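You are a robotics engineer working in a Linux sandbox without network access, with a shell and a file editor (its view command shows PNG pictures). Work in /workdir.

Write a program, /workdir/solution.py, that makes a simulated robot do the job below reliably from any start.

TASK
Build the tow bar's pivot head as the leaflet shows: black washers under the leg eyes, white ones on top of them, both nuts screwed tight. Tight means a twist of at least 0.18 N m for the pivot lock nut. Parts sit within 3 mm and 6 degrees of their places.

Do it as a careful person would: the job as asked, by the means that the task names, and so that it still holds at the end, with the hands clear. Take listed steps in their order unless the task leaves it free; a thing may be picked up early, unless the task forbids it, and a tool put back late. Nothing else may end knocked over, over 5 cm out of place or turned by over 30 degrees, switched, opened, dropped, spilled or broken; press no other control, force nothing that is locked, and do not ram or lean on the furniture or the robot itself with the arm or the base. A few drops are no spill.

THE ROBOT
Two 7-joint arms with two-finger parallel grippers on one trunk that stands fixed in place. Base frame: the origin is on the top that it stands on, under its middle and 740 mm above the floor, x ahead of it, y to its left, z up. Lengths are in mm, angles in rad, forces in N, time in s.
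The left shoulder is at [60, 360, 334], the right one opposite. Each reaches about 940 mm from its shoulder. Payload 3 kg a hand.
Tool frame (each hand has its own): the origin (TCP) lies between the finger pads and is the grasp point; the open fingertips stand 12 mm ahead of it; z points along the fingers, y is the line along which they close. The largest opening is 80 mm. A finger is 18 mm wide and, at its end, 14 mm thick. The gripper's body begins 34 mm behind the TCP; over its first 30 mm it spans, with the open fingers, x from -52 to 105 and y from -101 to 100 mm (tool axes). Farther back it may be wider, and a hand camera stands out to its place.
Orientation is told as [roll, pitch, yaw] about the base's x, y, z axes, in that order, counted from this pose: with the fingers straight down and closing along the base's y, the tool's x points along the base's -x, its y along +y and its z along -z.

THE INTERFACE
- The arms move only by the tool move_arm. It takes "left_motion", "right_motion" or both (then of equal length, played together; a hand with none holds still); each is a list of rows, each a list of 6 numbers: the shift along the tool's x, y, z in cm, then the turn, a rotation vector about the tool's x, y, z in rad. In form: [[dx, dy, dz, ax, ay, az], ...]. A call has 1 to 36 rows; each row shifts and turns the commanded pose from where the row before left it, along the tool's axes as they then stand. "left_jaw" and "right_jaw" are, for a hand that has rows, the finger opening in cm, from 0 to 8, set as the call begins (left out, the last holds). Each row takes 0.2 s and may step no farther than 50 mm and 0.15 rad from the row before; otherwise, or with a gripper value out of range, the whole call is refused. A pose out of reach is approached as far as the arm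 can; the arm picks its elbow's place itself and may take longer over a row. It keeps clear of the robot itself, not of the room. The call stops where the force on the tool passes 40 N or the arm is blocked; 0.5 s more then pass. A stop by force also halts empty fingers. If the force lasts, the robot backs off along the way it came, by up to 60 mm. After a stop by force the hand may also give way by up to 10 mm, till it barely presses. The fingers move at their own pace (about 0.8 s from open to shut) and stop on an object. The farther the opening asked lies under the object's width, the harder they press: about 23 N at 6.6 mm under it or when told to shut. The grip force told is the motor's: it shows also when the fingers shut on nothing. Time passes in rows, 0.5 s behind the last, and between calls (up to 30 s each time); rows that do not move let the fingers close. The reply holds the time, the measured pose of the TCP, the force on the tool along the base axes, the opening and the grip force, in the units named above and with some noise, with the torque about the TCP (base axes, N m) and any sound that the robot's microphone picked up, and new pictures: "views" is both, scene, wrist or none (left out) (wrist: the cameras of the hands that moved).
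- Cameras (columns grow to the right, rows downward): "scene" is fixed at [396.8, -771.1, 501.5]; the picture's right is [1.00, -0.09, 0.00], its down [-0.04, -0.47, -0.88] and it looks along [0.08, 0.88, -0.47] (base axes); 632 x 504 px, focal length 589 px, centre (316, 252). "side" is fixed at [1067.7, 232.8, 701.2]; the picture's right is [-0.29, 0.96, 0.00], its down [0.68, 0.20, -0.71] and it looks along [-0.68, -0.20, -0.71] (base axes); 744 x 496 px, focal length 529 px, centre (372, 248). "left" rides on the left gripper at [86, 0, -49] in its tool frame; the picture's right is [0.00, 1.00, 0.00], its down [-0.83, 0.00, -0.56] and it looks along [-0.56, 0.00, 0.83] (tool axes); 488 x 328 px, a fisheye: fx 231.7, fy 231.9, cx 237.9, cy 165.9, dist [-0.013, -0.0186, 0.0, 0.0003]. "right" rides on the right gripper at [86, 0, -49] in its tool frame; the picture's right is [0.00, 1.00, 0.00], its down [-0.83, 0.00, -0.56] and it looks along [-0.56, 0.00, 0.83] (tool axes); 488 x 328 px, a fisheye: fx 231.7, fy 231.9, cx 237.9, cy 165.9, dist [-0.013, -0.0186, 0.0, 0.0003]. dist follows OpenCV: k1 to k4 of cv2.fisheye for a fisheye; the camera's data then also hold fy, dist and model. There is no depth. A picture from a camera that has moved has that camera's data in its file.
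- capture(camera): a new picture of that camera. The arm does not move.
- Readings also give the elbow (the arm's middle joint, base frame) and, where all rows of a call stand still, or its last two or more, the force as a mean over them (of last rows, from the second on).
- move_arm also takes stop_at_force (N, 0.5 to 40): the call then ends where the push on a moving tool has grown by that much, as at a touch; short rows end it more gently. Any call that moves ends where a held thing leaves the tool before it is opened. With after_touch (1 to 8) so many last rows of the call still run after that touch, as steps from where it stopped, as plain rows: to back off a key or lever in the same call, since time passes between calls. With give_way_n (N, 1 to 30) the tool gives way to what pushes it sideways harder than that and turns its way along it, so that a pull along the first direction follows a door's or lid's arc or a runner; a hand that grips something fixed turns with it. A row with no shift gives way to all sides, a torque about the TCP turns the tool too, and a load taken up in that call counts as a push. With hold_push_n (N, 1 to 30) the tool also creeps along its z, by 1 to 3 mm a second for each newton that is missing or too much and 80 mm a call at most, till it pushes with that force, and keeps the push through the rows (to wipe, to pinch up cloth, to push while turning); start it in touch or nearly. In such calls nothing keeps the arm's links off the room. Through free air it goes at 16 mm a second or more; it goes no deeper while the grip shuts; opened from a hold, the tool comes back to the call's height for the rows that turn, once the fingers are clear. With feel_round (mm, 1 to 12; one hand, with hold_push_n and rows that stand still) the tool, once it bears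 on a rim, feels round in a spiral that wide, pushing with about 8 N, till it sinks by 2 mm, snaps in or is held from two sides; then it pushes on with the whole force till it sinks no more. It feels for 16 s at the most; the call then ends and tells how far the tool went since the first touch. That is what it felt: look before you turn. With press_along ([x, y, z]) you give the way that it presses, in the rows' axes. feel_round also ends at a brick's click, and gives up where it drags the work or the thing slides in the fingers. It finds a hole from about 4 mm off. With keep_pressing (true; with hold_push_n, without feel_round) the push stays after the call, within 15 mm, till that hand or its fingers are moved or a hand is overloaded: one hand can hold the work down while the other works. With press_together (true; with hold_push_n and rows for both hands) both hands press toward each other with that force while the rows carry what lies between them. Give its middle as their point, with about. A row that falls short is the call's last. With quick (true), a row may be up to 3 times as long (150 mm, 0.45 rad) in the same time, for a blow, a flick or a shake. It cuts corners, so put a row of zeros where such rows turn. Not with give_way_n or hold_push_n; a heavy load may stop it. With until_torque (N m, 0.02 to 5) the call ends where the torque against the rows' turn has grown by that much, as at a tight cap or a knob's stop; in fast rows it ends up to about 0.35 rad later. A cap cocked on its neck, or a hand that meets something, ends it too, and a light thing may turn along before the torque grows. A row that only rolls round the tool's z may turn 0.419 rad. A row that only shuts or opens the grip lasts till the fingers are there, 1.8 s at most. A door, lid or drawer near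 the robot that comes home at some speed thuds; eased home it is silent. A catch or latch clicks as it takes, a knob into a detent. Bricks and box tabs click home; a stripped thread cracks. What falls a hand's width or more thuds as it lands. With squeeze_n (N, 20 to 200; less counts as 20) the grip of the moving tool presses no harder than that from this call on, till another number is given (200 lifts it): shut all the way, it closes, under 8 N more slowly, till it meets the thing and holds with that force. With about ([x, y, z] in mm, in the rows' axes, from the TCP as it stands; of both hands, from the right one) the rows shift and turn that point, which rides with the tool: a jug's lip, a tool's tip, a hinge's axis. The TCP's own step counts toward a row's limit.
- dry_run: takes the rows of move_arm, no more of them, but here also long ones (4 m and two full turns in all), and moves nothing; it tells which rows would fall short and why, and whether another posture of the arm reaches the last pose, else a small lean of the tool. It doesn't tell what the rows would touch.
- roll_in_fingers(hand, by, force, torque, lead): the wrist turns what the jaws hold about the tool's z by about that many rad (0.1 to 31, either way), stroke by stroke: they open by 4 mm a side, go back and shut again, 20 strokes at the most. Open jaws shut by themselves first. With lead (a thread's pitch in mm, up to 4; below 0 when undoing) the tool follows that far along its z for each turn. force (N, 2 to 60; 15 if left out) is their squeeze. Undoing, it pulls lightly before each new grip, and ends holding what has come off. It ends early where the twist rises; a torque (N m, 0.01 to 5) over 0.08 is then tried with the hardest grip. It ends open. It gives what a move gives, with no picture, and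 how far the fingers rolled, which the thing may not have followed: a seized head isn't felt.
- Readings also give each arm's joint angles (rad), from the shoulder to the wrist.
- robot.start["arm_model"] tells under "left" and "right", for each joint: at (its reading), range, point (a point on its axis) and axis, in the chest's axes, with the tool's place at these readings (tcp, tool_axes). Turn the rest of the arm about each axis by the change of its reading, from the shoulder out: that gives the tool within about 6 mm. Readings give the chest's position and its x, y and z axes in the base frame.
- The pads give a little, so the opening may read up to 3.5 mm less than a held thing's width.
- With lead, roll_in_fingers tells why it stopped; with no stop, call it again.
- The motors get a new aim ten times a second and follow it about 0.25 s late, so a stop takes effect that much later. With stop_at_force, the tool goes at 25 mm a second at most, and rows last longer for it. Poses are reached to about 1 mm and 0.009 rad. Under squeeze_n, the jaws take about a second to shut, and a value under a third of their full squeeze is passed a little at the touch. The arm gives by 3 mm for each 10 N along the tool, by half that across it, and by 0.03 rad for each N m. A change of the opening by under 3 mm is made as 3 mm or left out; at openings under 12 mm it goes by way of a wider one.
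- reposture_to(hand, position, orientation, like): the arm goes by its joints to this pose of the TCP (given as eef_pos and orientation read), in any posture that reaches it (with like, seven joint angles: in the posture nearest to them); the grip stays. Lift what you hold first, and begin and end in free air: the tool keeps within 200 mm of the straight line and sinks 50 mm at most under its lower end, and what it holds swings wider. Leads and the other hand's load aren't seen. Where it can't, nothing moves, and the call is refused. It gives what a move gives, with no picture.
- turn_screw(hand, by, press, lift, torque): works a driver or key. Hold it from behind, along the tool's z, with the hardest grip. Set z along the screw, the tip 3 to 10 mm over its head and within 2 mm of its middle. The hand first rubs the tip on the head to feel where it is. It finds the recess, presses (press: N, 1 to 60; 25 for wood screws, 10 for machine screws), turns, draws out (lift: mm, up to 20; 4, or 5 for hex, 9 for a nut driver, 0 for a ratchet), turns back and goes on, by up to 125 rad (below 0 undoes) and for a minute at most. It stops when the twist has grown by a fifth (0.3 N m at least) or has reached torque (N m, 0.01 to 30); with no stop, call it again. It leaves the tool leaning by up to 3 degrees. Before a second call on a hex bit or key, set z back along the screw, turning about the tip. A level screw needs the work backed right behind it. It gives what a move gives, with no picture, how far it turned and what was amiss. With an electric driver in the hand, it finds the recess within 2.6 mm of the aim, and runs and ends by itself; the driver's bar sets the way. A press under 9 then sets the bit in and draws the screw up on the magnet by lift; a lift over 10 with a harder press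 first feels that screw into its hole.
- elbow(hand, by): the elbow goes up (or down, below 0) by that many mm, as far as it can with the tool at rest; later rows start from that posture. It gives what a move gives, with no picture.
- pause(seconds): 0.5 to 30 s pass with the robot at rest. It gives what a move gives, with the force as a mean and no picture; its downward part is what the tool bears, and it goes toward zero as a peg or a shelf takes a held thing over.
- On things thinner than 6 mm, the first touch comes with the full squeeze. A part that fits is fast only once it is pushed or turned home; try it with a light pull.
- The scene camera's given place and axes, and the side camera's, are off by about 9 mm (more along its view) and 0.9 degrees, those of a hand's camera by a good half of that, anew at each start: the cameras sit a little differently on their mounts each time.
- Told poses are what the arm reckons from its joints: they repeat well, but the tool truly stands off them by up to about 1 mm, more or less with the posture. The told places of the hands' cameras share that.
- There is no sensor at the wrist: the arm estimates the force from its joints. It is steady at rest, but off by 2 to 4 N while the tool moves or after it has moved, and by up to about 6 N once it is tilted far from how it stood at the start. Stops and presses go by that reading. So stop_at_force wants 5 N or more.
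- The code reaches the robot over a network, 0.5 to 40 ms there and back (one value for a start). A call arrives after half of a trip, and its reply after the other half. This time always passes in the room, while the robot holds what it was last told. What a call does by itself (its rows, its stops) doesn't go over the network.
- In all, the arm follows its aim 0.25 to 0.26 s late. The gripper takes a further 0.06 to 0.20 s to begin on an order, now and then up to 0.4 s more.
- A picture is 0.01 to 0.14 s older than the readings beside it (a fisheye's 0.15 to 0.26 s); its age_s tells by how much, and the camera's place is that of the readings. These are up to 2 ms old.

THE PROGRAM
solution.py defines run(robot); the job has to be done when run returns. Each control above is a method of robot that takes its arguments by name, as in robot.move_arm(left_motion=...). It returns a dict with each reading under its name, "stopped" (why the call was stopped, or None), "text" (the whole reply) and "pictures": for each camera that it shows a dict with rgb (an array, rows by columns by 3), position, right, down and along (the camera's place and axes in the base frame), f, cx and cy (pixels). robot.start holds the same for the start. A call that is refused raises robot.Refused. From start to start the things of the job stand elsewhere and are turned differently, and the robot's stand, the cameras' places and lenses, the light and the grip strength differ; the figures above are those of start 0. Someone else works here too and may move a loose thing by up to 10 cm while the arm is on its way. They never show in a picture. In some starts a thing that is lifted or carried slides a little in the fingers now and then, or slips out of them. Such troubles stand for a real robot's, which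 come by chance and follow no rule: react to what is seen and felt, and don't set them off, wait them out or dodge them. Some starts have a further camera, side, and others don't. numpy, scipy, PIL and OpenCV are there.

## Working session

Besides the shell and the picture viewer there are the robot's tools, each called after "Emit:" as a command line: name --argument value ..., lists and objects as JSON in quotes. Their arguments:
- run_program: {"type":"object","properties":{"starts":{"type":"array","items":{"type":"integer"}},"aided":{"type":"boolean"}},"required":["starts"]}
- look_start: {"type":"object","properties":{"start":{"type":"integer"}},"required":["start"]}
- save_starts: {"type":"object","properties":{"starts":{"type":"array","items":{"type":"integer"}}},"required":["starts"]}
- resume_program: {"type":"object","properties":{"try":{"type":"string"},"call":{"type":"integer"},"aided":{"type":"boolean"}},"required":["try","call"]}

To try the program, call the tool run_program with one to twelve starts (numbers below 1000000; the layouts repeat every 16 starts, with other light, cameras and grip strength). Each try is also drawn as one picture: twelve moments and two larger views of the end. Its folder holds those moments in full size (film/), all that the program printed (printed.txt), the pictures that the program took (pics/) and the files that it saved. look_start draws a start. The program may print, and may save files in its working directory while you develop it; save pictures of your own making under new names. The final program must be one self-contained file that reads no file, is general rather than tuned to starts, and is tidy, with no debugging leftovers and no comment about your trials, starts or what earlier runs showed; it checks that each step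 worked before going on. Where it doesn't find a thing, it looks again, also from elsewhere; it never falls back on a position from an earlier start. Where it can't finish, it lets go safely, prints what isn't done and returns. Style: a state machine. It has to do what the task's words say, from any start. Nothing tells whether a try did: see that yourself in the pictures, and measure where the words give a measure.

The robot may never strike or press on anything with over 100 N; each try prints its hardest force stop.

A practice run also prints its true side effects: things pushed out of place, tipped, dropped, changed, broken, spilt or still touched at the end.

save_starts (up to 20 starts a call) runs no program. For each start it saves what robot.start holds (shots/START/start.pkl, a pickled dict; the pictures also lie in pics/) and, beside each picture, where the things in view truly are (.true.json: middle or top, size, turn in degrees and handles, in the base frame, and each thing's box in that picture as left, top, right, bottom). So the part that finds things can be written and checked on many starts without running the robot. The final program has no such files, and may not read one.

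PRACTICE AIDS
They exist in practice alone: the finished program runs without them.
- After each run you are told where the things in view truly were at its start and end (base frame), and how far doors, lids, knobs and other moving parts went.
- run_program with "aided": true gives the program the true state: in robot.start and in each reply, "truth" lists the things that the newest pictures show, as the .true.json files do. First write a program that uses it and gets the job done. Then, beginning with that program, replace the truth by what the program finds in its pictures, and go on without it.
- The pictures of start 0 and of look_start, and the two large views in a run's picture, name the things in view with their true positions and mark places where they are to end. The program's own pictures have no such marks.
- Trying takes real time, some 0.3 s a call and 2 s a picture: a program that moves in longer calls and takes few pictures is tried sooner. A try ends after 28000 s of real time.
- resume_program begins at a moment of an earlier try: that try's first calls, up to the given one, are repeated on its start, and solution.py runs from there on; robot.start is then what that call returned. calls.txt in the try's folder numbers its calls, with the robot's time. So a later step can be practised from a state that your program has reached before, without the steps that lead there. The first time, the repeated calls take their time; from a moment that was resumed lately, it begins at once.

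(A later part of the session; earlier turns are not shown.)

```bash
cd /workdir && sed -n 520,770p src/c_job.py
```

```text
            if self.jaws_forced(0.7):
                break
            self.turn_nut(4)
        spread, twist = arm.width - self.flats, arm.twist()
        arm.set_jaws(NUT.width + 11)
        twist -= arm.twist()
        note("  tight", _, twist, spread, self.flats, self.underside())  #D
        if twist < TIGHT + 0.02 and earlier < 3:
            arm.roll(-4.5 * spread - 2)
            arm.set_jaws(0)
            return State.TIGHTEN
        if twist < TIGHT:
            self.faults.append(f"a nut took a twist of only {twist:.2f} N m")
        return State.RELEASE

    def release(self):
        self.let_go()
        return State.PRESS if self.kind is WHITE else State.VERIFY

    def press(self):
        """Pushes the washer home with the fingertips, which also feel whether it is there."""
        arm, seated = self.arm, self.step.seat + self.kind.height + TIP
        arm.move(arm.pose.at(seated + 9), step=8)
        arm.set_jaws(28)
        for again in range(3):
            if again:
                arm.feel_for_hole(2.5)
            arm.lower(arm.pose.p[2] - seated + 3.5)
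            note("  pressed", arm.p[2] - seated, arm.reply["left_contact_force"])  #D
            if arm.p[2] < seated + 1.9:
                break
        rise = arm.p[2] - seated
        self.felt_home = rise < 1.9
        return State.VERIFY if rise > -2.2 else State.SEARCH

    def verify(self):
        """Looks whether the part sits in its place, and the leg on that side points its way."""
        step, kind = self.step, self.kind
        earlier = self.attempt(f"see the {kind.name} in its place", 12)
        self.arm.move(self.arm.pose.at(max(self.arm.pose.p[2], BOLT_TOP) + 25), step=10)
        target = point_of(self.yoke, (step.x, 0, step.seat + kind.height))
        yaw = self.yoke[3] + (180 if step.x > 0 else 0) + (0, 30, -30)[earlier % 3]
        pictures = self.look_twice(target, 170 - target[2], (38, 26, 14), yaw)
        if not pictures or not self.follow_yoke(pictures):
            return State.LOCATE
        self.leg = self.askew_leg(pictures)
        if self.leg is not None and earlier < 4:
            return State.STRAIGHTEN
        seat = self.seat_of(step)
        place, quality = assess(pictures, kind, seat, kind.leeway(1.5, 1, 3, 2))
        note("  seated", place - seat, quality, self.felt_home)  #D
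        if quality < 0.65 or not self.felt_home:
            guesses = (seat + np.append(rise * UP, (0, 0, 0)) for rise in range(4, 25, 4))
            caught, merit = best(assess(pictures, kind, guess, kind.leeway(2, 2, 4, 5)) for guess in guesses)
            note("  caught?", caught - seat, merit)  #D
            if merit > max(quality + 0.1, 0.85) and caught[2] > seat[2] + 3:
                self.part, self.close_ups = caught, pictures
                return State.GRASP
            if quality < 0.72 and earlier < 2:
                return State.VERIFY
            if quality < (0.5 if self.felt_home else 0.72):
                return State.SEARCH
        if self.leg is not None:
            self.faults.append("a leg stands askew")
        self.done, self.ruled_out = self.done + 1, []
        self.tries.clear()
        return State.CHOOSE

    def leg_step(self):
        """The step that has put a leg on the present step's bolt, if any has."""
        return next((step for step in LEG_STEPS if step.x == self.step.x and step in STEPS[:self.done + 1]), None)

    def askew_leg(self, pictures):
        """The place of the leg on the present step's bolt, if it does not point its way."""
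        if not self.leg_step():
            return None
        seat = self.seat_of(self.leg_step())
        guesses = (seat + (0, 0, 0, turn, 0, 0) for turn in range(-24, 25, 6))
        leg, quality = best(assess(pictures, LEG, guess, LEG.leeway(0.7, 1, 3, 2)) for guess in guesses)
        note("  leg", leg - seat, quality)  #D
        return leg if quality > 0.7 and abs(leg[3] - seat[3]) > 3 else None

    # ----- when something is amiss -----

    def straighten(self):
        """Takes a leg by its shank and swings it to where it belongs."""
        arm, grip = self.arm, (0, -62, LEG.tips + TIP)
        swing = self.seat_of(self.leg_step())[3] - self.leg[3]
        now = self.leg * (1, 1, 1, 1, 0, 0)
        for side in (90, -90):
            start = wound(Pose(point_of(now, grip), now[3] + side))
            end = Pose(point_of(now + (0, 0, 0, swing, 0, 0), grip), start.yaw + swing)
            if self.travel(start.back(25), LEG.width + 14, then=[start, end], look=False):
                if not arm.lower(25, step=3):
                    arm.set_jaws(0, gently=True)
                    arm.move(end, step=2)
                    arm.set_jaws(LEG.width + 11)
                break
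        return State.VERIFY

    def lanes(self):
        """Shifts over bare bench that would bring the part into the open, the shortest first."""
        pictures, room, boxes, lanes = self.close_ups + self.scan, self.obstacles(), hand_boxes(60), []
        for angle in range(0, 360, 5):
            for length in range(45, 170, 10):
                goal = self.part[:3] + length * heading(angle)
                if apart(goal, OTHER_SHOULDER) > CRAMPED and self.on_bench(goal) and any(
                        clearance(Pose(goal + TIP * UP, yaw), boxes, room) > 10 for yaw in range(0, 360, 45)):
                    radius = self.kind.radius
                    strips = [grid(x + spaced(0, 8, 2), spaced(-radius, radius, 3), [0])
                              for x in np.arange(radius + 8, max(length + radius, 100), 10)]
                    lane = self.part[:3] + np.array(strips) @ Pose(goal, angle).axes.T
                    if clutter(pictures, lane).max() < 0.1:
                        lanes.append(length * heading(angle))
                    break
        return sorted(lanes, key=np.linalg.norm)

    def drag(self):
        """Draws a washer that the hand cannot get at into the open, under one fingertip."""
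        self.attempt(f"get at the {self.kind.name}", 5)
        arm, top, lanes = self.arm, self.part[:3] + self.kind.height * UP, self.lanes()
        note("  lanes", [(round(bearing(l)), round(np.linalg.norm(l))) for l in lanes])  #D
        for (lean, inset), lane, side in product(((0, 0), (-35, 4), (-45, 7), (-45, 10), (-49, 10)), lanes, (90, -90)):
            pose = wound(Pose(top, bearing(lane) + side, lean))
            tip = pose.axes @ (-9 * bool(lean), 0, TIP)
            pose = pose.moved(tip + inset * heading(pose.yaw) + 47 * unit(lane))
            pull = lane - 40 * unit(lane)
            if self.travel(pose.moved(20 * UP), 80, then=[pose, pose.moved(pull)], look=False):
                break
        else:
            return self.rule_out(self.part)
        if arm.home_in(pose.moved(7 * UP)):
            arm.lower(12, step=1)
        note("  touch", pose.p, pose.yaw, lean, inset, lane, arm.p - pose.p, arm.reply["left_contact_force"])  #D
        if arm.p[2] - pose.p[2] < 2.5:
            arm.move(arm.pose.moved(-1.2 * UP))
            arm.set_jaws(0, gently=True)
            note("  shut", arm.p - pose.p, arm.reply["left_contact_force"], arm.width)  #D
            arm.move(arm.pose.moved(pull), step=6)
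            note("  pulled", arm.p - pose.p, arm.reply["left_contact_force"])  #D
        arm.move(arm.pose.moved(40 * UP), step=10)
        self.drop_leads(self.part)
        self.emptied.append(self.part)
        return State.SEARCH

    def patch(self):
        """Points that cover the ground that the part and the fingers need."""
        radius = np.linalg.norm(self.kind.hull[:, :2] - (0, self.kind.grips[0]), axis=1).max() + 24
        points = grid(spaced(-radius, radius, 4), spaced(-radius, radius, 4), [0])
        return points[np.linalg.norm(points, axis=1) < radius]

    def bare_spots(self):
        """Places well apart that the last survey showed bare, the nearest first."""
        spots = point_of(self.yoke, grid(np.arange(-340, 341, 20), np.arange(-120, 141, 20), [0]))
        room, boxes, chosen = self.obstacles(), hand_boxes(60), []
        spots = spots[clutter(self.scan, spots[:, None] + self.patch()) < 0.04]
        for spot in sorted(spots, key=lambda spot: apart(spot, self.arm.p)):
            if (apart(spot, OTHER_SHOULDER) > CRAMPED + 50 and apart(spot, SHOULDER) < REACH - 70
                    and self.on_bench(spot) and not self.under_legs(spot, 65)
                    and all(apart(spot, other) > 50 for other in chosen)
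                    and any(clearance(Pose(spot + TIP * UP, self.yoke[3] + turn), boxes, room) > 15
                            for turn in (0, 90, 180))):
                chosen.append(spot)
        return chosen

    def set_down(self):
        """Lays the part level on a bare spot, to be gripped anew when it is due."""
        self.attempt(f"lay the {self.kind.name} down", 8)
        arm, lean, patch = self.arm, float(np.clip(self.held[5], -48, 20)), self.patch()
        middle = point_of(self.held, (0, self.kind.grips[0], 0))
        for spot in self.bare_spots():
            picture = self.look_at(spot, 150, (16, 28))
            if not picture or np.nansum(seen([picture], "clutter", spot + patch)) > 0.05 * len(patch):
                continue
            poses = (wound(Pose(spot, arm.pose.yaw + turn, lean)) for turn in (0, 45, -45, 90, -90, 180))
            poses = (pose.moved(-pose.axes @ middle) for pose in poses)
            if any(self.travel(pose.moved(25 * UP), then=[pose.moved(5 * UP)], look=False) for pose in poses):
                arm.lower(31)
                note("  set down", spot, arm.p, lean, self.underside(), bool(arm.reply["stopped"]))  #D
                place = place_from(arm.p + arm.axes @ self.held[:3], arm.axes @ axes_of(self.held))
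                self.leads_for(self.kind).append((place * (1, 1, 0, 1, 0, 0), 1.1))
                self.let_go()
                arm.move(arm.pose.back(40), step=10)
                return State.CHOOSE
        if self.holds():
            raise Stuck(f"found no bare spot for the {self.kind.name}")
        return State.RECOVER

    def recover(self):
        """Opens the hand, which has missed or lost the part."""
        self.attempt(f"keep hold of the {self.kind.name}", 10)
        note("  recover", self.arm.p, self.arm.width, extra=self.arm.reply)  #D
        self.felt_home = False
        if self.kind is self.step.kind and apart(self.arm.p, self.seat_of(self.step)) < 6 - self.kind.grips[-1]:
            return State.RELEASE
        self.let_go()
        self.arm.move(self.arm.pose.back(40), step=10)
        return State.SEARCH

    def search(self):
        """Looks about below the hand for a part that is no longer where it was."""
        self.attempt(f"find the {self.kind.name} again", 12)
        self.arm.move(self.arm.pose.at(max(self.arm.pose.p[2], BOLT_TOP + 25)), step=10)
        pictures = self.look_twice(self.arm.p * (1, 1, 0), 230, (32, 20, 8))
        self.add_leads(self.kind, [self.loose_in(picture) for picture in pictures], 0.04)
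        self.emptied, self.ruled_out = self.emptied + [self.arm.p], []
        note("  looked about", pic=True)  #D
        return State.CHOOSE

    def locate(self):
        """Finds the yoke anew where it is no longer seen in its place."""
        yaw = self.yoke[3] - 90 * (self.attempt("find the yoke again", 6) % 3)
        pictures = self.look_twice(point_of(self.yoke, (0, 40, 30)), 230, (30, 20, 8), yaw)
        guesses = [self.yoke, *(place * (1, 1, 0, 1, 0, 0) for place, _ in finds(pictures, YOKE, 3))]
        yoke, share = best(fit(pictures, YOKE, guess, YOKE.leeway(8, 0, 4), (10, 7, 5, 3, 2, 1.5))
                           for guess in guesses if pictures)
        note("  located", yoke, share, pic=True)  #D
        if share < 0.5:
            return State.RECOVER if self.held is not None and not self.holds() else State.LOCATE
        self.yoke = yoke
        return State.VERIFY if self.held is None else State.CARRY

    # ----- the end -----

    def finish(self):
        self.arm.move(self.arm.pose.at(220))
        if self.faults:
            print("The pivot head is put together, but", " and ".join(self.faults))
        else:
            print("The pivot head is built and both nuts are tight.")

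    def give_up(self):
        print(f"Stopped: {'; '.join(self.faults)}.",
              "Not done:", ", ".join(step.kind.name for step in STEPS[self.done:]))
        if self.held is not None and self.holds():
            self.arm.lower(max(self.underside(), 0) + 2, step=3)
        self.let_go()
        self.arm.move(self.arm.pose.at(max(self.arm.pose.p[2], 200)), step=15)


def run(robot):
    robot = Spy(robot)  #D
    Job(robot).run()
```

```bash
cd /workdir && cat src/b_arm.py dev/debug.py dev/build.py dev/lg.py dev/res.py dev/pv.py dev/off.py
```

```text
# ---------------------------------------------------------------------------------------------
# Moving
# ---------------------------------------------------------------------------------------------

FINGERS_DOWN = np.diag([-1.0, 1.0, -1.0])
TIP = 12.5                           # the fingertips' lead on the TCP
LENS = np.array([-86.0, 0.0, 49.0])  # the camera, in the hand's frame
SHOULDER, OTHER_SHOULDER, MAST = (60, 360), (60, -360), (0, 0)
REACH = 790.0
STILL = [0.0] * 6
PARKED = (0.45, -0.2, -2.02, 1.7, 0.0, 1.4, 0.0)  # joints of the idle arm, turned off the bench


@dataclass(frozen=True)
class Pose:
    """A pose of the hand, whose x points away from its camera. A lean below 0 lifts the camera."""
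    p: np.ndarray
    yaw: float
    lean: float = 0.0

    @cached_property
    def axes(self):
        return Rotation.from_euler("ZY", [self.yaw, -self.lean], degrees=True).as_matrix()

    def moved(self, shift):
        return replace(self, p=self.p + shift)

    def at(self, z):
        return self.moved((z - self.p[2]) * UP)

    def back(self, distance):
        return self.moved(distance * self.axes[:, 2])


def between(path, step, turn):
    """Poses along a path, after its first one, no more than step and turn apart."""
    for a, b in zip(path, path[1:]):
        shift, yaw, lean = b.p - a.p, b.yaw - a.yaw, b.lean - a.lean
        count = int(np.ceil(max(np.linalg.norm(shift) / step, np.hypot(yaw, lean) / turn)))
        for t in np.arange(1, count + 1) / max(count, 1):
            yield Pose(a.p + t * shift, a.yaw + t * yaw, a.lean + t * lean)


def view(target, yaw, height, angle, aside=0):
    """The pose whose camera stands height above the target and sees it angle off the vertical."""
    camera = target + height * (UP - np.tan(np.radians(angle)) * heading(yaw))
    return Pose(camera - Pose(camera, yaw + aside).axes @ LENS, yaw + aside)


def easy_yaw(point):
    """The yaw in the middle of the wrist's range when the hand is over this point."""
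    return bearing(point[:2] - SHOULDER) - 45


def wound(pose):
    """The same pose, its yaw counted as the wrist has to turn to it."""
    middle = easy_yaw(pose.p)
    return replace(pose, yaw=middle + wrap(pose.yaw - middle))


def within_reach(pose):
    return apart(pose.p, SHOULDER) < REACH and abs(pose.yaw - easy_yaw(pose.p)) < 152


def grazes_mast(pose):
    """Whether the forearm would have to swing round the mast."""
    line = np.linspace(SHOULDER, pose.p[:2], 30)
    return bool(np.linalg.norm(line - MAST, axis=1).min() < 100)


class Arm:
    """The left arm, which does all the work."""

    def __init__(self, robot):
        self.robot, self.reply = robot, robot.start
        self.take_stock()

    @property
    def p(self):
        return np.array(self.reply["left_eef_pos"], float)

    @property
    def axes(self):
        return Rotation.from_euler("xyz", self.reply["left_orientation"]).as_matrix()

    @property
    def width(self):
        return self.reply["left_gripper_width"]

    @property
    def shot(self):
        return self.reply["pictures"]["left"]

    def take_stock(self):
        """Counts further rows from where the hand is, as the robot does after a stop."""
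        yaw = bearing(self.axes[:, 1]) - 90
        lean = float(np.degrees(np.arcsin(-self.axes[:, 2] @ heading(yaw))))
        self.pose, self.aimed_axes = wound(Pose(self.p, yaw, lean)), self.axes

    def take_place(self):
        """Counts further rows from the measured position, which takes out what it is off by."""
        self.pose = replace(self.pose, p=self.p)

    def rows(self, path, step, turn):
        rows, p, tool = [], self.pose.p, self.aimed_axes @ FINGERS_DOWN
        for pose in between([self.pose, *path], step, turn):
            then = pose.axes @ FINGERS_DOWN
            turning = Rotation.from_matrix(tool.T @ then).as_rotvec()
            rows.append(np.append((pose.p - p) @ tool / 10, turning).tolist())
            p, tool = pose.p, then
        return rows

    def can_go(self, path):
        rows = self.rows(path, 250, 45)
        return not rows or "fall short" not in self.robot.dry_run(left_motion=rows)["text"]

    def play(self, rows, look=False, **controls):
        """Sends rows in as many calls as it takes; tells whether they all ran."""
        while rows:
            part, rows = rows[:36], rows[36:]
            views = "wrist" if look and not rows else "none"
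            self.reply = self.robot.move_arm(left_motion=part, views=views, **controls)
            if self.reply["stopped"]:
                return False
        return True

    def move(self, *path, step=40, turn=7.5, look=False, **controls):
        """Goes along the path and tells whether it got to the end."""
        rows = self.rows(path, step, turn)
        if rows:
            self.pose, self.aimed_axes = path[-1], path[-1].axes
        ran = self.play(rows + [STILL] * (1 + look), look, **controls)
        twist = Rotation.from_matrix(self.axes.T @ self.aimed_axes).magnitude()
        arrived = ran and twist < 0.04 and np.linalg.norm(self.p - self.pose.p) < 5
        if not ran and "stop_at_force" in controls and twist < 0.02:
            self.take_place()
        elif not arrived:
            if ran: note("SHORT", self.p - self.pose.p, twist, controls)  #D
            self.take_stock()
        return arrived

    def home_in(self, pose):
        """Goes to a pose close by, in as many goes as it takes to get right onto it."""
        for _ in range(4):
            self.take_place()
            if not self.move(pose, step=8):
                return False
            if apart(self.p, pose.p) < 0.35 and abs(self.p[2] - pose.p[2]) < 0.7:
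                break
        return True

    def lower(self, distance, along=UP, step=1.5):
        """Goes down gently, by that distance or till it touches; tells whether it touched."""
        self.move(self.pose.moved(-distance * along), step=step, stop_at_force=6)
        return bool(self.reply["stopped"])

    def set_jaws(self, opening, gently=False):
        if not self.play([STILL] * 5, left_jaw=opening / 10, squeeze_n=20 if gently else 200):
            self.take_stock()

    def feel_for_hole(self, radius):
        down = -UP @ self.aimed_axes @ FINGERS_DOWN
        self.play([STILL] * 3, hold_push_n=8, feel_round=radius, press_along=down.tolist())
        self.take_stock()

    def roll(self, angle, lead=0.0, **controls):
        """Turns clockwise about the TCP, sinking by the lead for each turn; tells how far."""
        yaw = self.pose.yaw
        end = replace(self.pose.moved(-lead * angle / 360 * UP), yaw=yaw - angle)
        self.move(end, turn=22, **controls)
        return yaw - self.pose.yaw

    def twist(self):
        """The torque against turning clockwise, as a mean of several readings."""
        readings = []
        for _ in range(8):
            self.play([STILL])
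            readings.append(self.reply["left_torque"][2])
        return float(np.mean(readings))

    def park_other(self):
        model = self.robot.start["arm_model"]["right"]
        p, tool = np.array(model["tcp"], float), np.array(model["tool_axes"]).T
        for joint in reversed(range(7)):
            turn = Rotation.from_rotvec(np.array(model["axis"][joint])
                                        * (PARKED[joint] - model["at"][joint])).as_matrix()
            p, tool = model["point"][joint] + turn @ (p - model["point"][joint]), turn @ tool
        self.reply = self.robot.reposture_to(
            hand="right", position=(p + self.robot.start["chest position"]).tolist(),
            orientation=Rotation.from_matrix(tool @ FINGERS_DOWN).as_euler("xyz").tolist(),
            like=list(PARKED))


# ---------------------------------------------------------------------------------------------
# Keeping clear
# ---------------------------------------------------------------------------------------------

HAND_BOXES = [[(-32, -101, 34), (32, 101, 120)],    # body
              [(0, -30, 45), (52, 30, 120)],        # box on its front
              [(-105, -22, 34), (0, 22, 90)],       # camera
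              [(-62, -62, 120), (62, 62, 300)]]     # wrist


def hand_boxes(opening):
    """The hand as boxes in its own frame, each given by two corners."""
    half = opening / 2
    finger = np.array([[(-9, half, -TIP), (9, half + 14, 5)], [(-11, half, 5), (11, half + 28, 34)]])
    return np.vstack([HAND_BOXES, finger, np.sort(finger * (1, -1, 1), axis=1)])


def spaced(low, high, step=10):
    return np.linspace(low, high, int(np.ceil((high - low) / step)) + 1)


def column(middle, radius, low, high):
    return np.vstack([circle(radius, z, x=middle[0], y=middle[1])[:, :3] for z in spaced(low, high, 20)])


def leaflet_points(foot, back, half):
    across, up = np.cross(back, UP), 0.45 * back + 0.89 * UP
    return foot + grid(spaced(-half, half, 20), spaced(0, 320, 20)) @ [across, up]


ROBOT_POINTS = np.vstack([column(MAST, 60, 0, 140), column(MAST, 25, 140, 400),
                          column(OTHER_SHOULDER, 80, 0, 400)])
YOKE_POINTS = np.vstack([grid(spaced(-25, 25), spaced(49, 165), [51]),
                         grid(spaced(-78, 78), spaced(-32, 22), [12]),
                         column((-BOLT_X, 0), 8, 33, BOLT_TOP), column((BOLT_X, 0), 8, 33, BOLT_TOP)])


def clearance(pose, boxes, points):
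    """The least distance between boxes that ride with the hand and points of the room."""
    local = (points - pose.p) @ pose.axes
    gaps = np.maximum(np.maximum(boxes[:, :1] - local, local - boxes[:, 1:]), 0)
    return float(np.sqrt((gaps ** 2).sum(axis=-1).min()))


class Spy:
    now = None
    def __init__(s, robot):
        s.r, s.start, s.Refused, s.n, s.pic, s.t, s.dry = robot, robot.start, robot.Refused, 0, 0, 0, 0
        Spy.now, s.keys = s, {'truth'}
    def __getattr__(s, name):
        def call(**kw):
            s.n += 1; s.dry += name == "dry_run"
            reply = getattr(s.r, name)(**kw)
            if reply.get("pictures"):
                s.pic += 1
                for d in reply["pictures"].values(): d["n"] = s.pic
            for k in set(reply) - set(s.start) - s.keys:
                if not any(w in k for w in ("stopped in", "mean force", "in reach", "went since", "leant", "fall short", "stops so", "heard", "joints allow")): s.keys.add(k); note("  key", k, reply[k])
            s.t = reply.get("time", s.t)
            if reply.get("stopped") and "as much as was asked" not in reply["stopped"] and "feel_round" not in kw: note("  !!", s.n, name, reply["stopped"])
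            for line in reply["text"].split("\n"):
                if "sound" in line or "heard" in line: note("  !!", s.n, line)
                if "leant" in line or "approached as far" in line: note("  !!", s.n, line, reply.get("left_eef_pos"), reply.get("left_elbow"))
            return reply
        return call


def note(*args, t=False, pic=False, extra=None):
    def f(a):
        if isinstance(a, (np.ndarray, list)) and len(a) and not isinstance(a[0], tuple):
            return "[" + " ".join(f"{v:.1f}" for v in np.ravel(a)) + "]"
        return f"{a:.2f}" if isinstance(a, (float, np.floating)) else str(a)
    s = Spy.now
    tail = [f"t={s.t:.0f} #{s.n}"] * t + [f"pic{s.pic}"] * pic
    if extra: tail += [l for l in extra["text"].split("\n") if not l.startswith(("left_", "right_", "chest", "time", "truth", "stops so", "left joints", "right joints"))]
    LOG.write(" ".join([*map(f, args), *tail]) + "\n"); LOG.flush()


LOG = open("log.txt", "w")

FITS = []
_fit = fit
def fit(pictures, kind, place, spread, reaches=(4, 3, 2, 1.5)):
    import sys, pickle
    out = _fit(pictures, kind, place, spread, reaches)
    who = sys._getframe(1).f_code.co_name
    if who not in ("settle", "assess"):
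        with open("fits.pkl", "ab") as f:
            pickle.dump(dict(who=who, kind=kind.name, guess=np.array(place), place=out[0], share=out[1], bench=pictures[0].bench,
                             pics=[(p.n, p.p, p.R, np.packbits(p.clear[::4, ::4])) for p in pictures]), f)
    return out


RESUME = None
def hook(job, state):
    import pickle, base64, zlib
    global RESUME
    if RESUME:
        d = pickle.loads(zlib.decompress(base64.b64decode(RESUME))); RESUME = None
        state = State[d.pop("state")]; d.pop("call"); pose, job.arm.aimed_axes = d.pop("arm"); job.arm.pose = Pose(*pose)
        K = {s.kind.name: s.kind for s in STEPS}; d["leads"] = {K[k]: v for k, v in d["leads"].items()}; d["kind"] = K[d["kind"]]
        job.__dict__.update(d)
    note(state.name, job.done, t=True)
    d = {k: v for k, v in job.__dict__.items() if k not in ("robot", "arm", "scan", "close_ups", "leads")}
    d.update(state=state.name, kind=job.kind.name, call=Spy.now.n, leads={k.name: v for k, v in job.leads.items()},
             arm=((job.arm.pose.p, job.arm.pose.yaw, job.arm.pose.lean), job.arm.aimed_axes))
    with open("states.pkl", "ab") as f: pickle.dump(d, f)
    return state
"""build.py [final] : puts the sources together into solution.py"""
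import sys,re,glob
final='final' in sys.argv
s=''.join(open(f).read() for f in sorted(glob.glob('/workdir/src/[a-z]_*.py')))
if final:
    s=''.join(l for l in s.splitlines(True) if not l.rstrip().endswith('#D'))
else:
    s+=open('/workdir/dev/debug.py').read()
    for f in sys.argv[1:]: s+='\n'+open(f).read()
compile(s,'solution.py','exec')
open('/workdir/solution.py','w').write(s); print(len(s.splitlines()),'lines')
"""lg.py RUN [from_done [to_done]] : compact log"""
import sys,re
run=sys.argv[1]; lo=int(sys.argv[2]) if len(sys.argv)>2 else 0; hi=int(sys.argv[3]) if len(sys.argv)>3 else 99
done=0; out=[]
for l in open(f'/workdir/runs/{run}/log.txt'):
    m=re.match(r'([A-Z_]+) (\d+) t=(\d+) #(\d+)',l)
    if m:
        done=int(m[2])
        if lo<=done<=hi and m[1] in('CHOOSE','SURVEY','RECOVER','SET_DOWN','GIVE_UP','CALIBRATE','FINISH','LOCATE','DRAG','SEARCH','STRAIGHTEN'): out.append(f'\n{m[1][:3]}{done}#{m[4]}')
        continue
    if not lo<=done<=hi or 'stroke' in l: continue
    l=re.sub(r'stopped in row \d+ \(left hand\):? ?','',l.strip()); l=re.sub(r'; the commanded pose.*','',l).replace('the left tool went since the first touch','went').replace('the force on the tool changed by as much as was asked','touch')
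    l=re.sub(r'( -?0\.0)+\]',']',l); l=re.sub(r'(\d\d)\.\d+',r'\1',l) if l.startswith(('above','recover','set down')) else l
    out.append(' | '+l.replace(', ',','))
print(''.join(out))
"""res.py RUN STATE DONE [nth] : writes dev/hook.py that resumes there; prints the call"""
import sys,pickle,base64,zlib
def stream(f):
    with open(f,'rb') as h:
        while True:
            try: yield pickle.load(h)
            except EOFError: return
if __name__=='__main__':
    run,state,done=sys.argv[1:4]; n=int((sys.argv+[0])[4])
    d=[d for d in stream(f'/workdir/runs/{run}/states.pkl') if d['state']==state and d['done']==int(done)][n]
    open('/workdir/dev/hook.py','w').write('RESUME = %r\n'%base64.b64encode(zlib.compress(pickle.dumps(d))).decode()); print('call',d['call'])
"""pv.py out cols scale RUN:n[,n..] ... : montage of the run's pictures by ordinal"""
import sys,glob; sys.path.insert(0,'/workdir/dev')
from mont import mont
def files(run): return sorted(glob.glob(f'/workdir/runs/{run}/pics/*_left.png'),key=lambda f:int(f.split('/')[-1].split('_')[0]))
if __name__=='__main__':
    F=[];L=[]
    for a in sys.argv[4:]:
        run,ns=a.split(':'); fs=files(run)
        for n in ns.split(','): F.append(fs[int(n)]); L.append(f'{run[9:]}:{n}')
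    mont(F,sys.argv[1],int(sys.argv[2]),float(sys.argv[3]),True,L)
"""offline access to a run's pictures"""
import sys,glob,json,pickle,types,numpy as np,cv2
sys.path.insert(0,'/workdir/dev')
from data import truth, overlay
from res import stream
from mont import mont
def load():
    src=''.join(open(f).read() for f in sorted(glob.glob('/workdir/src/[a-z]_*.py')))
    src=''.join(l for l in src.splitlines(True) if not l.rstrip().endswith('#D'))
    V=types.ModuleType('V'); sys.modules['V']=V; exec(compile(src,'V','exec'),V.__dict__); return V
V=load()
def files(run): return sorted(glob.glob(f'/workdir/runs/{run}/pics/*_left.png'),key=lambda f:int(f.split('/')[-1].split('_')[0]))
def shot(f):
    d=json.load(open(f[:-3]+'json')); d['rgb']=cv2.imread(f)[...,::-1].copy(); return d
def states(run): return list(stream(f'/workdir/runs/{run}/states.pkl'))
class Run:
    def __init__(s,run):
        s.run=run; s.files=files(run); s.states=states(run); s.first=[d for d in s.states if d['state']=='CHOOSE'][0]
        s.mount,s.bench,s.yoke=s.first['mount'],s.first['bench'],s.first['yoke']; s.layout=int(run.split('start')[1])%16
    def pic(s,n): return V.Picture(shot(s.files[n]),s.mount,s.bench)
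    def true(s,word): return [t for t in truth(s.layout) if word in t['name']]
```

```bash
cd /workdir && cat src/a_vision.py
```

```text
import copy
from collections import Counter
from dataclasses import dataclass, replace
from enum import Enum, auto
from functools import cached_property
from itertools import product

import cv2
import numpy as np
from scipy.spatial.transform import Rotation

# ---------------------------------------------------------------------------------------------
# Geometry
# ---------------------------------------------------------------------------------------------

UP = np.array([0.0, 0.0, 1.0])


def unit(v):
    return v / (np.linalg.norm(v, axis=-1, keepdims=True) + 1e-12)


def heading(angle):
    return np.array([np.cos(np.radians(angle)), np.sin(np.radians(angle)), 0.0])


def bearing(v):
    return float(np.degrees(np.arctan2(v[1], v[0])))


def wrap(angle, period=360.0):
    return (angle + period / 2) % period - period / 2


def apart(a, b):
    """Distance in the ground plan."""
    return float(np.hypot(a[0] - b[0], a[1] - b[1]))


def ramp(value, low, high):
    return np.clip((value - low) / (high - low), 0.0, 1.0)


def grid(*axes):
    return np.array(list(product(*axes)), float)


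def axes_of(place):
    """Axes of a place [x, y, z, yaw, tilt about x, tilt about y], or of several."""
    place = np.asarray(place)
    tilt = Rotation.from_rotvec(place[..., [4, 5, 5]] * (1, 1, 0), degrees=True)
    return (tilt * Rotation.from_rotvec(place[..., 3:4] * UP, degrees=True)).as_matrix()


def point_of(place, local):
    return place[:3] + np.asarray(local, float) @ axes_of(place).T


def place_from(origin, axes):
    hinge = np.cross(UP, axes[:, 2])
    tilt = unit(hinge) * np.arctan2(np.linalg.norm(hinge), axes[2, 2])
    yaw = bearing(Rotation.from_rotvec(-tilt).apply(axes[:, 0]))
    return np.array([*origin, yaw, *np.degrees(tilt[:2])])


def tilt_of(place):
    return float(np.hypot(place[4], place[5]))


# ---------------------------------------------------------------------------------------------
# The things of the job
# ---------------------------------------------------------------------------------------------

ALWAYS, FAR, NEAR = 0, 1, -1  # on which side of a thing, seen from the camera, an edge shows


def circle(radius, z, shows=ALWAYS, x=0.0, y=0.0, count=32):
    """Edge points as rows of point, tangent and side. A negative radius makes a hole."""
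    angle = 2 * np.pi * (np.arange(count) + 0.5) / count
    return np.array([[x + abs(radius) * c, y + abs(radius) * s, z,
                      -s * np.sign(radius), c * np.sign(radius), 0, shows]
                     for c, s in zip(np.cos(angle), np.sin(angle))])


def lines(corners, z, shows=ALWAYS, count=12):
    """Edge points along corners that are listed with the material on their left."""
    corners = np.array([[x, y, z] for x, y in corners], float)
    return np.array([[*(a + t * (b - a)), *unit(b - a), shows]
                     for a, b in zip(corners, corners[1:])
                     for t in np.linspace(0.08, 0.92, count)])


def rectangle(half, front, back):
    return [(-half, front), (half, front), (half, back), (-half, back), (-half, front)]


@dataclass(eq=False)
class Kind:
    """A kind of thing. Its origin lies on its underside, on the axis of its hole."""
    name: str
    colour: str
    height: float
    outline: list            # edges at which its colour ends
    radius: float            # of the blob that it makes in a picture
    details: tuple = ()      # further edges
    middle: float = 0.0      # y of the blob
    period: float = 0.0      # turn after which it looks the same; 0 if round
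    level: float = 0.0       # height at which it is usually laid out
    width: float = 0.0       # between the pads
    tips: float = 0.0        # height of the fingertips over its underside, if nothing stops them
    grips: tuple = (0,)      # y at which it may be gripped, the best first
    sides: tuple = ()        # the hand's yaws, counted from its own; none if any will do

    @property
    def thin(self):
        return self.height < 5

    @cached_property
    def border(self):
        return np.vstack(self.outline)

    @cached_property
    def edges(self):
        return np.vstack([*self.outline, *self.details])

    @cached_property
    def hull(self):
        """Points that span its body."""
        return np.vstack([self.edges[:, :3] * (1, 1, 0) + z * UP for z in (0, self.height)])

    @cached_property
    def bounds(self):
        return np.array([self.hull.min(axis=0), self.hull.max(axis=0)])

    def leeway(self, shift, rise, turn, tilt=0):
        return [shift, shift, rise, turn if self.period else 0, tilt, tilt]


LEVELS = (0.0, 4.0, 13.0)  # bench, tray floor, tray rails
BOLT_X, BOLT_TOP, PIN_TOP, BUSHING_TOP = 46.0, 73.0, 32.0, 43.0
SPLAY = 18.0
YOKE_PLATE = [(-32, 68), (-78.1, 22), (-78.1, -32.2), (78.1, -32.2), (78.1, 22), (32, 68)]
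THRUST_EDGES = [circle(22.9, 2.8, FAR), circle(22.9, 1.4, NEAR),
                circle(-12.5, 3.1, FAR), circle(-12.4, 1.8, NEAR)]

YOKE = Kind("yoke", "grey", 30, radius=90, middle=45, period=360,
            outline=[lines(YOKE_PLATE, 10.7, FAR), lines(YOKE_PLATE, 0.0, NEAR),
                     lines(rectangle(25.05, 48.6, 164.9), 47.8, FAR)],
            details=(lines(rectangle(20.15, 92.85, 107.15), 51.0, count=8),
                     circle(6.4, BOLT_TOP, x=-BOLT_X, count=24),
                     circle(6.4, BOLT_TOP, x=BOLT_X, count=24)))
BUMPER = Kind("red bumper", "red", 28, radius=15, level=4, width=24, tips=19,
              outline=[circle(12.9, 27.2, FAR), circle(12.8, 0.6, NEAR)],
              details=(circle(-5.45, 27.3, count=20),))
BUSHING = Kind("bushing", "orange", 31, radius=14, level=4, width=24, tips=21,
               outline=[circle(11.8, 30.6, FAR), circle(11.65, 0.4, NEAR)],
               details=(circle(11.95, 30.2, NEAR), circle(-8.3, 30.35)))
BLACK = Kind("black thrust washer", "dark", 4, THRUST_EDGES, radius=23, level=13, width=46, tips=-3.5)
WHITE = Kind("white thrust washer", "white", 4, THRUST_EDGES, radius=23, level=13, width=46, tips=-2.2)
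LEG = Kind("leg eye", "grey", 23, radius=23, period=360, level=4, width=25, tips=14,
           outline=[circle(22.5, 22.5, count=40)[np.r_[0:25, 35:40]],
                    circle(-12.95, 22.6, FAR), circle(-12.9, 21.2, NEAR),
                    lines([(-12.3, -22), (-12.3, -91.8), (12.3, -91.8), (12.3, -22)], 22.6)],
           grips=(-34, -47, -60), sides=(-90, 90))
PLATE = Kind("top plate", "green", 8, radius=65, period=180, level=13, width=50, tips=0.5,
             outline=[lines(rectangle(72, -25, 25), 7.7, FAR), lines(rectangle(72, -25, 25), 0.3, NEAR),
                      circle(-8.6, 8, FAR, x=-BOLT_X), circle(-8.6, 8, FAR, x=BOLT_X)],
             sides=(0, 180))
WASHER = Kind("bolt washer", "grey", 3, radius=15, width=30, tips=-3,
              outline=[circle(14.3, 3.0, FAR), circle(14.55, 1.7, NEAR),
                       circle(-8.85, 2.9, FAR), circle(-8.75, 1.85, NEAR)])
NUT = Kind("lock nut", "blue", 16, radius=11, level=4, width=24, tips=5,
           outline=[circle(11.1, 15.15), circle(-8.25, 15.7, FAR), circle(-8.2, 14.8, NEAR)],
           sides=tuple(range(30, 390, 60)))


# ---------------------------------------------------------------------------------------------
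# Seeing
# ---------------------------------------------------------------------------------------------

FINGER_ROW = 235                          # the fingers stand in a hand's picture below this row
BENCH_TINT = np.array([1.21, 1.0, 0.77])  # the bench top's colour under white light


def sample(image, pixels, method=cv2.INTER_LINEAR):
    pixels = np.asarray(pixels, np.float32)
    flat = pixels.reshape(-1, *pixels.shape[-2:])
    values = cv2.remap(image, flat[..., 0], flat[..., 1], method)
    return values.reshape(pixels.shape[:-1] + image.shape[2:])


class Picture:
    """A picture of a hand camera, with the camera's mount error taken out of its place."""

    def __init__(self, data, mount, bench):
        u, _, vt = np.linalg.svd(np.array([data["right"], data["down"], data["along"]]).T)
        self.told = np.array(data["position"], float), u @ vt
        self.focal = np.array([data["f"], data["fy"]])
        self.centre = np.array([data["cx"], data["cy"]])
        self.bend = np.append(data["dist"][::-1], 1.0)
        self.rgb = cv2.GaussianBlur(data["rgb"].astype(np.float32), (0, 0), 0.6)
        self.bench = bench
        self.n = data.get("n")  #D
        self.clear = np.zeros(self.rgb.shape[:2], np.uint8)  # what lens and fingers leave free
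        cv2.circle(self.clear, self.centre.astype(int), 228, 1, -1)
        self.clear[:4] = self.clear[FINGER_ROW:] = 0
        self.set_mount(mount)

    def set_mount(self, mount):
        position, axes = self.told
        self.p = position + axes @ mount[:3]
        self.R = axes @ Rotation.from_rotvec(mount[3:], degrees=True).as_matrix()

    def with_mount(self, mount):
        other = copy.copy(self)
        other.set_mount(mount)
        return other

    @cached_property
    def colours(self):
        """For each colour name, how well each pixel fits it, from 0 to 1."""
        red, green, blue = np.moveaxis(np.log((self.rgb + 3) / (self.bench + 3) * BENCH_TINT), 2, 0)
        r, b = red - green, blue - green
        cool = ramp(b - r, -0.38, -0.18)
        maps = {"red": ramp(r, 0.65, 0.95) * ramp(b - r, -1.9, -1.6) * ramp(red, -0.9, -0.5),
                "green": ramp(-r, 0.06, 0.18) * ramp(-b, 0.0, 0.1),
                "blue": ramp(b - r, 0.02, 0.25)}
        near_red = cv2.dilate(maps["red"] * ramp(b, -0.5, -0.3), np.ones((7, 7), np.uint8))
        maps["orange"] = ramp(r, 0.23, 0.35) * ramp(b, -0.35, -0.5) * (1 - near_red)
        maps["grey"] = cool * (1 - maps["green"]) * ramp(b - r, 0.4, 0.2)
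        maps["dark"] = maps["grey"] * ramp(green, 0.3, -0.05)
        maps["white"] = maps["grey"] * ramp(green, 0.0, 0.3)
        maps["ground"] = (1 - cool) * ramp(r, 0.38, 0.28)
        smooth = cv2.GaussianBlur(green, (0, 0), 1.0)
        rough = ramp(np.hypot(*np.gradient(smooth)), 0.025, 0.08)
        maps["clutter"] = np.maximum(rough, 1 - maps["ground"])
        return {name: image.astype(np.float32) for name, image in maps.items()}

    def project(self, points):
        q = (points - self.p) @ self.R
        off = np.hypot(q[..., 0], q[..., 1]) + 1e-9
        angle = np.arctan2(off, q[..., 2])
        scale = angle * np.polyval(self.bend, angle ** 2) / off
        return q[..., :2] * scale[..., None] * self.focal + self.centre

    def shows(self, pixels):
        row, column = (np.clip(pixels[..., 1 - k], 0, self.clear.shape[k] - 1).round().astype(int)
                       for k in (0, 1))
        return self.clear[row, column] > 0

    def without(self, *bodies):
        """The same picture, less what lies behind these bodies, each spanned by points."""
        other = copy.copy(self)
        other.clear = self.clear.copy()
        for points in bodies:
            hull = cv2.convexHull(self.project(points).round().astype(np.int32))
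            cv2.fillConvexPoly(other.clear, hull, 0)
            cv2.polylines(other.clear, [hull], True, 0, 7)
        return other

    def in_hand(self, origin, axes):
        """The same picture in the hand's frame, with the room between the fingers counted in."""
        other = copy.copy(self)
        other.p, other.R = (self.p - origin) @ axes, axes.T @ self.R
        other.clear = np.zeros_like(self.clear)
        other.clear[4:-4, 20:-20] = 1
        return other

    def plan(self, colour, z, step):
        """A colour as it would lie on the level z: the points, the colour and what is in view."""
        span = np.arange(-1.2, 1.2, step / (self.p[2] - z)) * (self.p[2] - z)
        x, y = np.meshgrid(self.p[0] + span, self.p[1] + span)
        points = np.stack([x, y, np.full_like(x, z)], axis=-1)
        pixels = self.project(points)
        return points, sample(self.colours[colour], pixels), self.shows(pixels)

    def edges_near(self, points, tangents, reach):
        """The strongest edge within reach pixels across each point: pixels, normals, found."""
        pixels = self.project(points)
        along = unit(self.project(points + 0.05 * tangents) - pixels)
        normal = along[:, ::-1] * (1, -1)
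        offsets = np.arange(-reach - 1, reach + 1.01, 0.25)
        line = pixels[:, None] + offsets[:, None] * normal[:, None]
        profile = sum(sample(self.rgb, line + k * along[:, None], cv2.INTER_CUBIC)
                      for k in (-1, 0, 1)) / 3
        slope = np.linalg.norm(profile[:, 4:] - profile[:, :-4], axis=2)
        before, here, after, offsets = slope[:, :-2], slope[:, 1:-1], slope[:, 2:], offsets[3:-3]
        strength = here * ((here > before) & (here >= after)) * np.exp(-(offsets / reach) ** 2 / 2)
        peak = np.arange(len(points)), strength.argmax(axis=1)
        curve = np.minimum(before[peak] - 2 * here[peak] + after[peak], -1e-6)
        offset = offsets[peak[1]] + 0.125 * (before[peak] - after[peak]) / curve
        return pixels + offset[:, None] * normal, normal, strength[peak] > 0.045 * self.bench[1]


def set_out(edges, place, picture):
    """Edges of a thing at one place or at several: points, tangents, outward normals, shown."""
    axes = np.swapaxes(axes_of(place), -1, -2)
    points = edges[:, :3] @ axes + place[..., None, :3]
    outward = np.cross(edges[:, 3:6], UP) @ axes
    shown = ((picture.p - points) * outward).sum(axis=-1) * edges[:, 6] <= 0
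    return points, edges[:, 3:6] @ axes, outward, shown


def contrast(picture, kind, places, margin=1.5):
    """For each place, how much more of the kind's colour lies inside its outline than outside."""
    points, _, outward, shown = set_out(kind.border, np.atleast_2d(places), picture)
    inside, outside = (picture.project(points + k * margin * outward) for k in (-1, 1))
    colour = picture.colours[kind.colour]
    gain = (sample(colour, inside) - sample(colour, outside)) * picture.shows(outside)
    return (gain * shown).sum(axis=1) / shown.sum(axis=1)


def adjust(scene, guess, spread, reaches, start=None):
    """Fits values so that the edges of scene(values) fall on those in the pictures.

    scene gives (picture, edges, place) triples; spread is each value's leeway about guess, 0 to
    hold it. Returns the values and the share of the edge points that fit.
    """
    guess, spread = np.array(guess, float), np.array(spread, float)
    values = np.array(guess if start is None else start, float)
    free = np.flatnonzero(spread)
    stiffness = spread[free] ** -2
    for reach in reaches:
        matches, total = [], 0
        for picture, edges, place in scene(values):
            points, tangents, _, shown = set_out(edges, place, picture)
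            pixels, normals, found = picture.edges_near(points, tangents, reach)
            shown &= picture.shows(pixels)
            total += shown.sum()
            matches.append([a[shown & found] for a in (edges[:, :3], pixels, normals)])

        def misses(trial):
            return np.concatenate([
                ((picture.project(point_of(place, local)) - pixels) * normals).sum(axis=1)
                for (picture, _, place), (local, pixels, normals) in zip(scene(trial), matches)])

        miss = misses(values)
        slopes = np.stack([(misses(values + 1e-3 * e) - miss) / 1e-3
                           for e in np.eye(len(values))[free]], axis=1)
        step = np.zeros(len(free))
        for _ in range(6):
            weighted = slopes.T / (1 + ((miss + slopes @ step) / (reach / 4)) ** 2)
            step = -np.linalg.solve(weighted @ slopes + np.diag(stiffness),
                                    weighted @ miss + stiffness * (values - guess)[free])
        values[free] += step
    return values, float((np.abs(miss + slopes @ step) < 0.75).sum() / max(total, 20))


def fit(pictures, kind, place, spread, reaches=(4, 3, 2, 1.5)):
    return adjust(lambda at: [(p, kind.edges, at) for p in pictures], place, spread, reaches)


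def blobs(picture, kind, level, count):
    """Middles of the patches that have about the kind's colour and size, the clearest first."""
    step = max(1.25, kind.radius / 15)
    points, colour, shown = picture.plan(kind.colour, level + kind.height, step)
    ground = picture.plan("ground", level + kind.height, step)[1]
    span = np.arange(-round(1.5 * kind.radius / step), round(1.5 * kind.radius / step) + 1) * step
    off = np.hypot(*np.meshgrid(span, span)) / kind.radius
    disc, band = (off < 1).astype(np.float32), ((off > 1.15) & (off < 1.5)).astype(np.float32)
    other = np.maximum(ground, 0.4 * (1 - colour))
    score = (cv2.filter2D(colour * shown, -1, disc / disc.sum())
             * cv2.filter2D(other * shown, -1, band / band.sum()) ** 2)
    peaks = (score >= cv2.dilate(score, np.ones(disc.shape, np.uint8)[::2, ::2])) & (score > 0.02)
    return points[peaks][np.argsort(-score[peaks])[:count]] - kind.height * UP


def starkest(picture, kind, places, margin):
    return places[contrast(picture, kind, places, margin).argmax()]


def settle(picture, kind, middle):
    """The place of a thing that lies flat about a blob's middle, and a score from 0 to 1."""
    span = np.linspace(-1, 1, 9) * min(0.8 * kind.radius, 28)
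    yaws = np.arange(0, kind.period, 7.5) if kind.period else [0]
    places = grid(middle[0] + span, middle[1] + span, [middle[2]], yaws, [0], [0])
    places[:, :3] -= kind.middle * axes_of(places)[:, :, 1]
    step = span[1] - span[0]
    place = starkest(picture, kind, places, max(1.5, 0.8 * step))
    for scale in (0.5, 0.25):
        span = np.arange(-2, 3) * scale
        moves = grid(span * step, span * step, [0], span * 6 if kind.period else [0], [0], [0])
        place = starkest(picture, kind, place + moves, max(1.2, scale * step))
    place, share = fit([picture], kind, place, kind.leeway(3, 6, 3))
    return place, share * float(contrast(picture, kind, place)[0])


def finds(pictures, kind, count):
    """Places, each with its score, at which the pictures may show a thing of that kind."""
    return [settle(picture, kind, middle)
            for picture in pictures for middle in blobs(picture, kind, kind.level, count)]


def best(results):
    """Of pairs of a place and a score, the one that scores highest."""
    return max(results, key=lambda result: result[1], default=(None, 0.0))


def assess(pictures, kind, place, spread, reaches=(4, 3, 2, 1.5)):
    """A fitted place and its quality, from 0 to 2: edges that fit plus contrast in colour."""
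    place, share = fit(pictures, kind, place, spread, reaches)
    return place, share + float(np.mean([contrast(picture, kind, place) for picture in pictures]))


def fit_flat(pictures, kind, place):
    """Place and quality of a thing that lies flat, from where the first picture alone put it."""
    sight = place[:3] + kind.height * UP - pictures[0].p
    guesses = (np.append(place[:3] + sight * (level - place[2]) / sight[2], place[3:])
               for level in (place[2], *LEVELS))
    return best(assess(pictures, kind, guess, kind.leeway(4, 6, 4), (5, 3, 2, 1.5)) for guess in guesses)


def crossing(pictures, points):
    """The point nearest to the lines of sight from each camera through its point."""
    across = [np.eye(3) - np.outer(d, d) for d in (unit(q - p.p) for p, q in zip(pictures, points))]
    return np.linalg.solve(sum(across) + 1e-4 * np.eye(3),
                           sum(a @ p.p for a, p in zip(across, pictures)) + 1e-4 * points[0])


def fit_leaning(pictures, kind, rough):
    """Place and quality of a ring that leans on something near a rough place."""
    middles = [min([rough[:3] + 25, *blobs(picture, kind, rough[2], 12)], key=lambda m: apart(m, rough))
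               for picture in pictures]
    centre = crossing(pictures, np.array(middles) + kind.height * UP)
    tilts = [tilt * heading(way)[:2] for tilt in (15, 28, 41) for way in range(0, 360, 20)]
    span = np.arange(-4, 5, 2)
    places = np.array([[*(centre + shift), 0, *tilt]
                       for tilt in tilts for shift in grid(span, span, 1.5 * span[1:-1])])
    places[:, :3] -= kind.height * axes_of(places)[:, :, 2]
    score = sum(contrast(picture, kind, places, 2.0) for picture in pictures).reshape(len(tilts), -1)
    guesses = places.reshape(len(tilts), -1, 6)[np.arange(len(tilts)), score.argmax(axis=1)]
    return best(assess(pictures, kind, guess, kind.leeway(3, 3, 0, 8))
                for guess in guesses[np.argsort(-score.max(axis=1))[:6]])


def bench_colour(shots):
    """The usual colour of the warm, pale surface that fills the middle of these pictures."""
    rgb = np.vstack([shot["rgb"][10:150:4, 100:380:4].reshape(-1, 3) for shot in shots]) + 1.0
    r, b = np.log(rgb[:, [0, 2]] / rgb[:, 1:2]).T
    return np.median(rgb[(r > 0.06) & (r < 0.42) & (b < -0.12) & (b > -0.62)], axis=0)


def seen(pictures, colour, points):
    """A colour at points, one layer for each picture; nan where it does not show them."""
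    layers = []
    for picture in pictures:
        pixels = picture.project(points)
        layers.append(np.where(picture.shows(pixels), sample(picture.colours[colour], pixels), np.nan))
    return np.array(layers)


def clutter(pictures, patches):
    """How far each patch of points is from bare ground, by the picture that shows it barest."""
    return np.nan_to_num(seen(pictures, "clutter", patches), nan=1.0).mean(axis=-1).min(axis=0)


def flats_of_nut(pictures, place):
    """The direction of a nut's flats, from the metal that its corners add around the blue ring."""
    angles = np.arange(0, 360, 5)
    rim = np.array([place[:3] + r * heading(a) + 13 * UP for a in angles for r in (12.3, 13.0)])
    metal = np.nansum(1 - seen(pictures, "ground", rim), axis=0)
    sixfold = np.sum(metal * np.exp(6j * np.radians(np.repeat(angles, 2))))
    return float(np.degrees(np.angle(sixfold))) / 6 + 30


def find_leaflet(pictures, yoke):
    """The foot of the sheet that stands behind the yoke: a point, its way back, its half width."""
    along, found = np.arange(-400.0, 401.0, 10.0), []
    for angle in yoke[3] + np.arange(-45, 46, 2):
        back, side = heading(angle + 90), heading(angle)
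        feet = (yoke[:3] + np.arange(100.0, 450.0, 4.0)[:, None, None] * back
                + along[:, None] * side)
        border = seen(pictures, "white", feet + 6 * back) * seen(pictures, "ground", feet - 6 * back)
        border = np.nan_to_num(border).max(axis=0)
        row = border.sum(axis=1).argmax()
        if border[row].sum() > 12:
            ends = np.percentile(along[border[row] > 0.3], [2, 98])
            middle = feet[row].mean(axis=0) + ends.mean() * side
            found.append(((middle, back, max(np.ptp(ends), 420) / 2), border[row].sum()))
    return best(found)[0]
```

```bash
cd /workdir && python3 dev/build.py
```

```text
1545 lines
```

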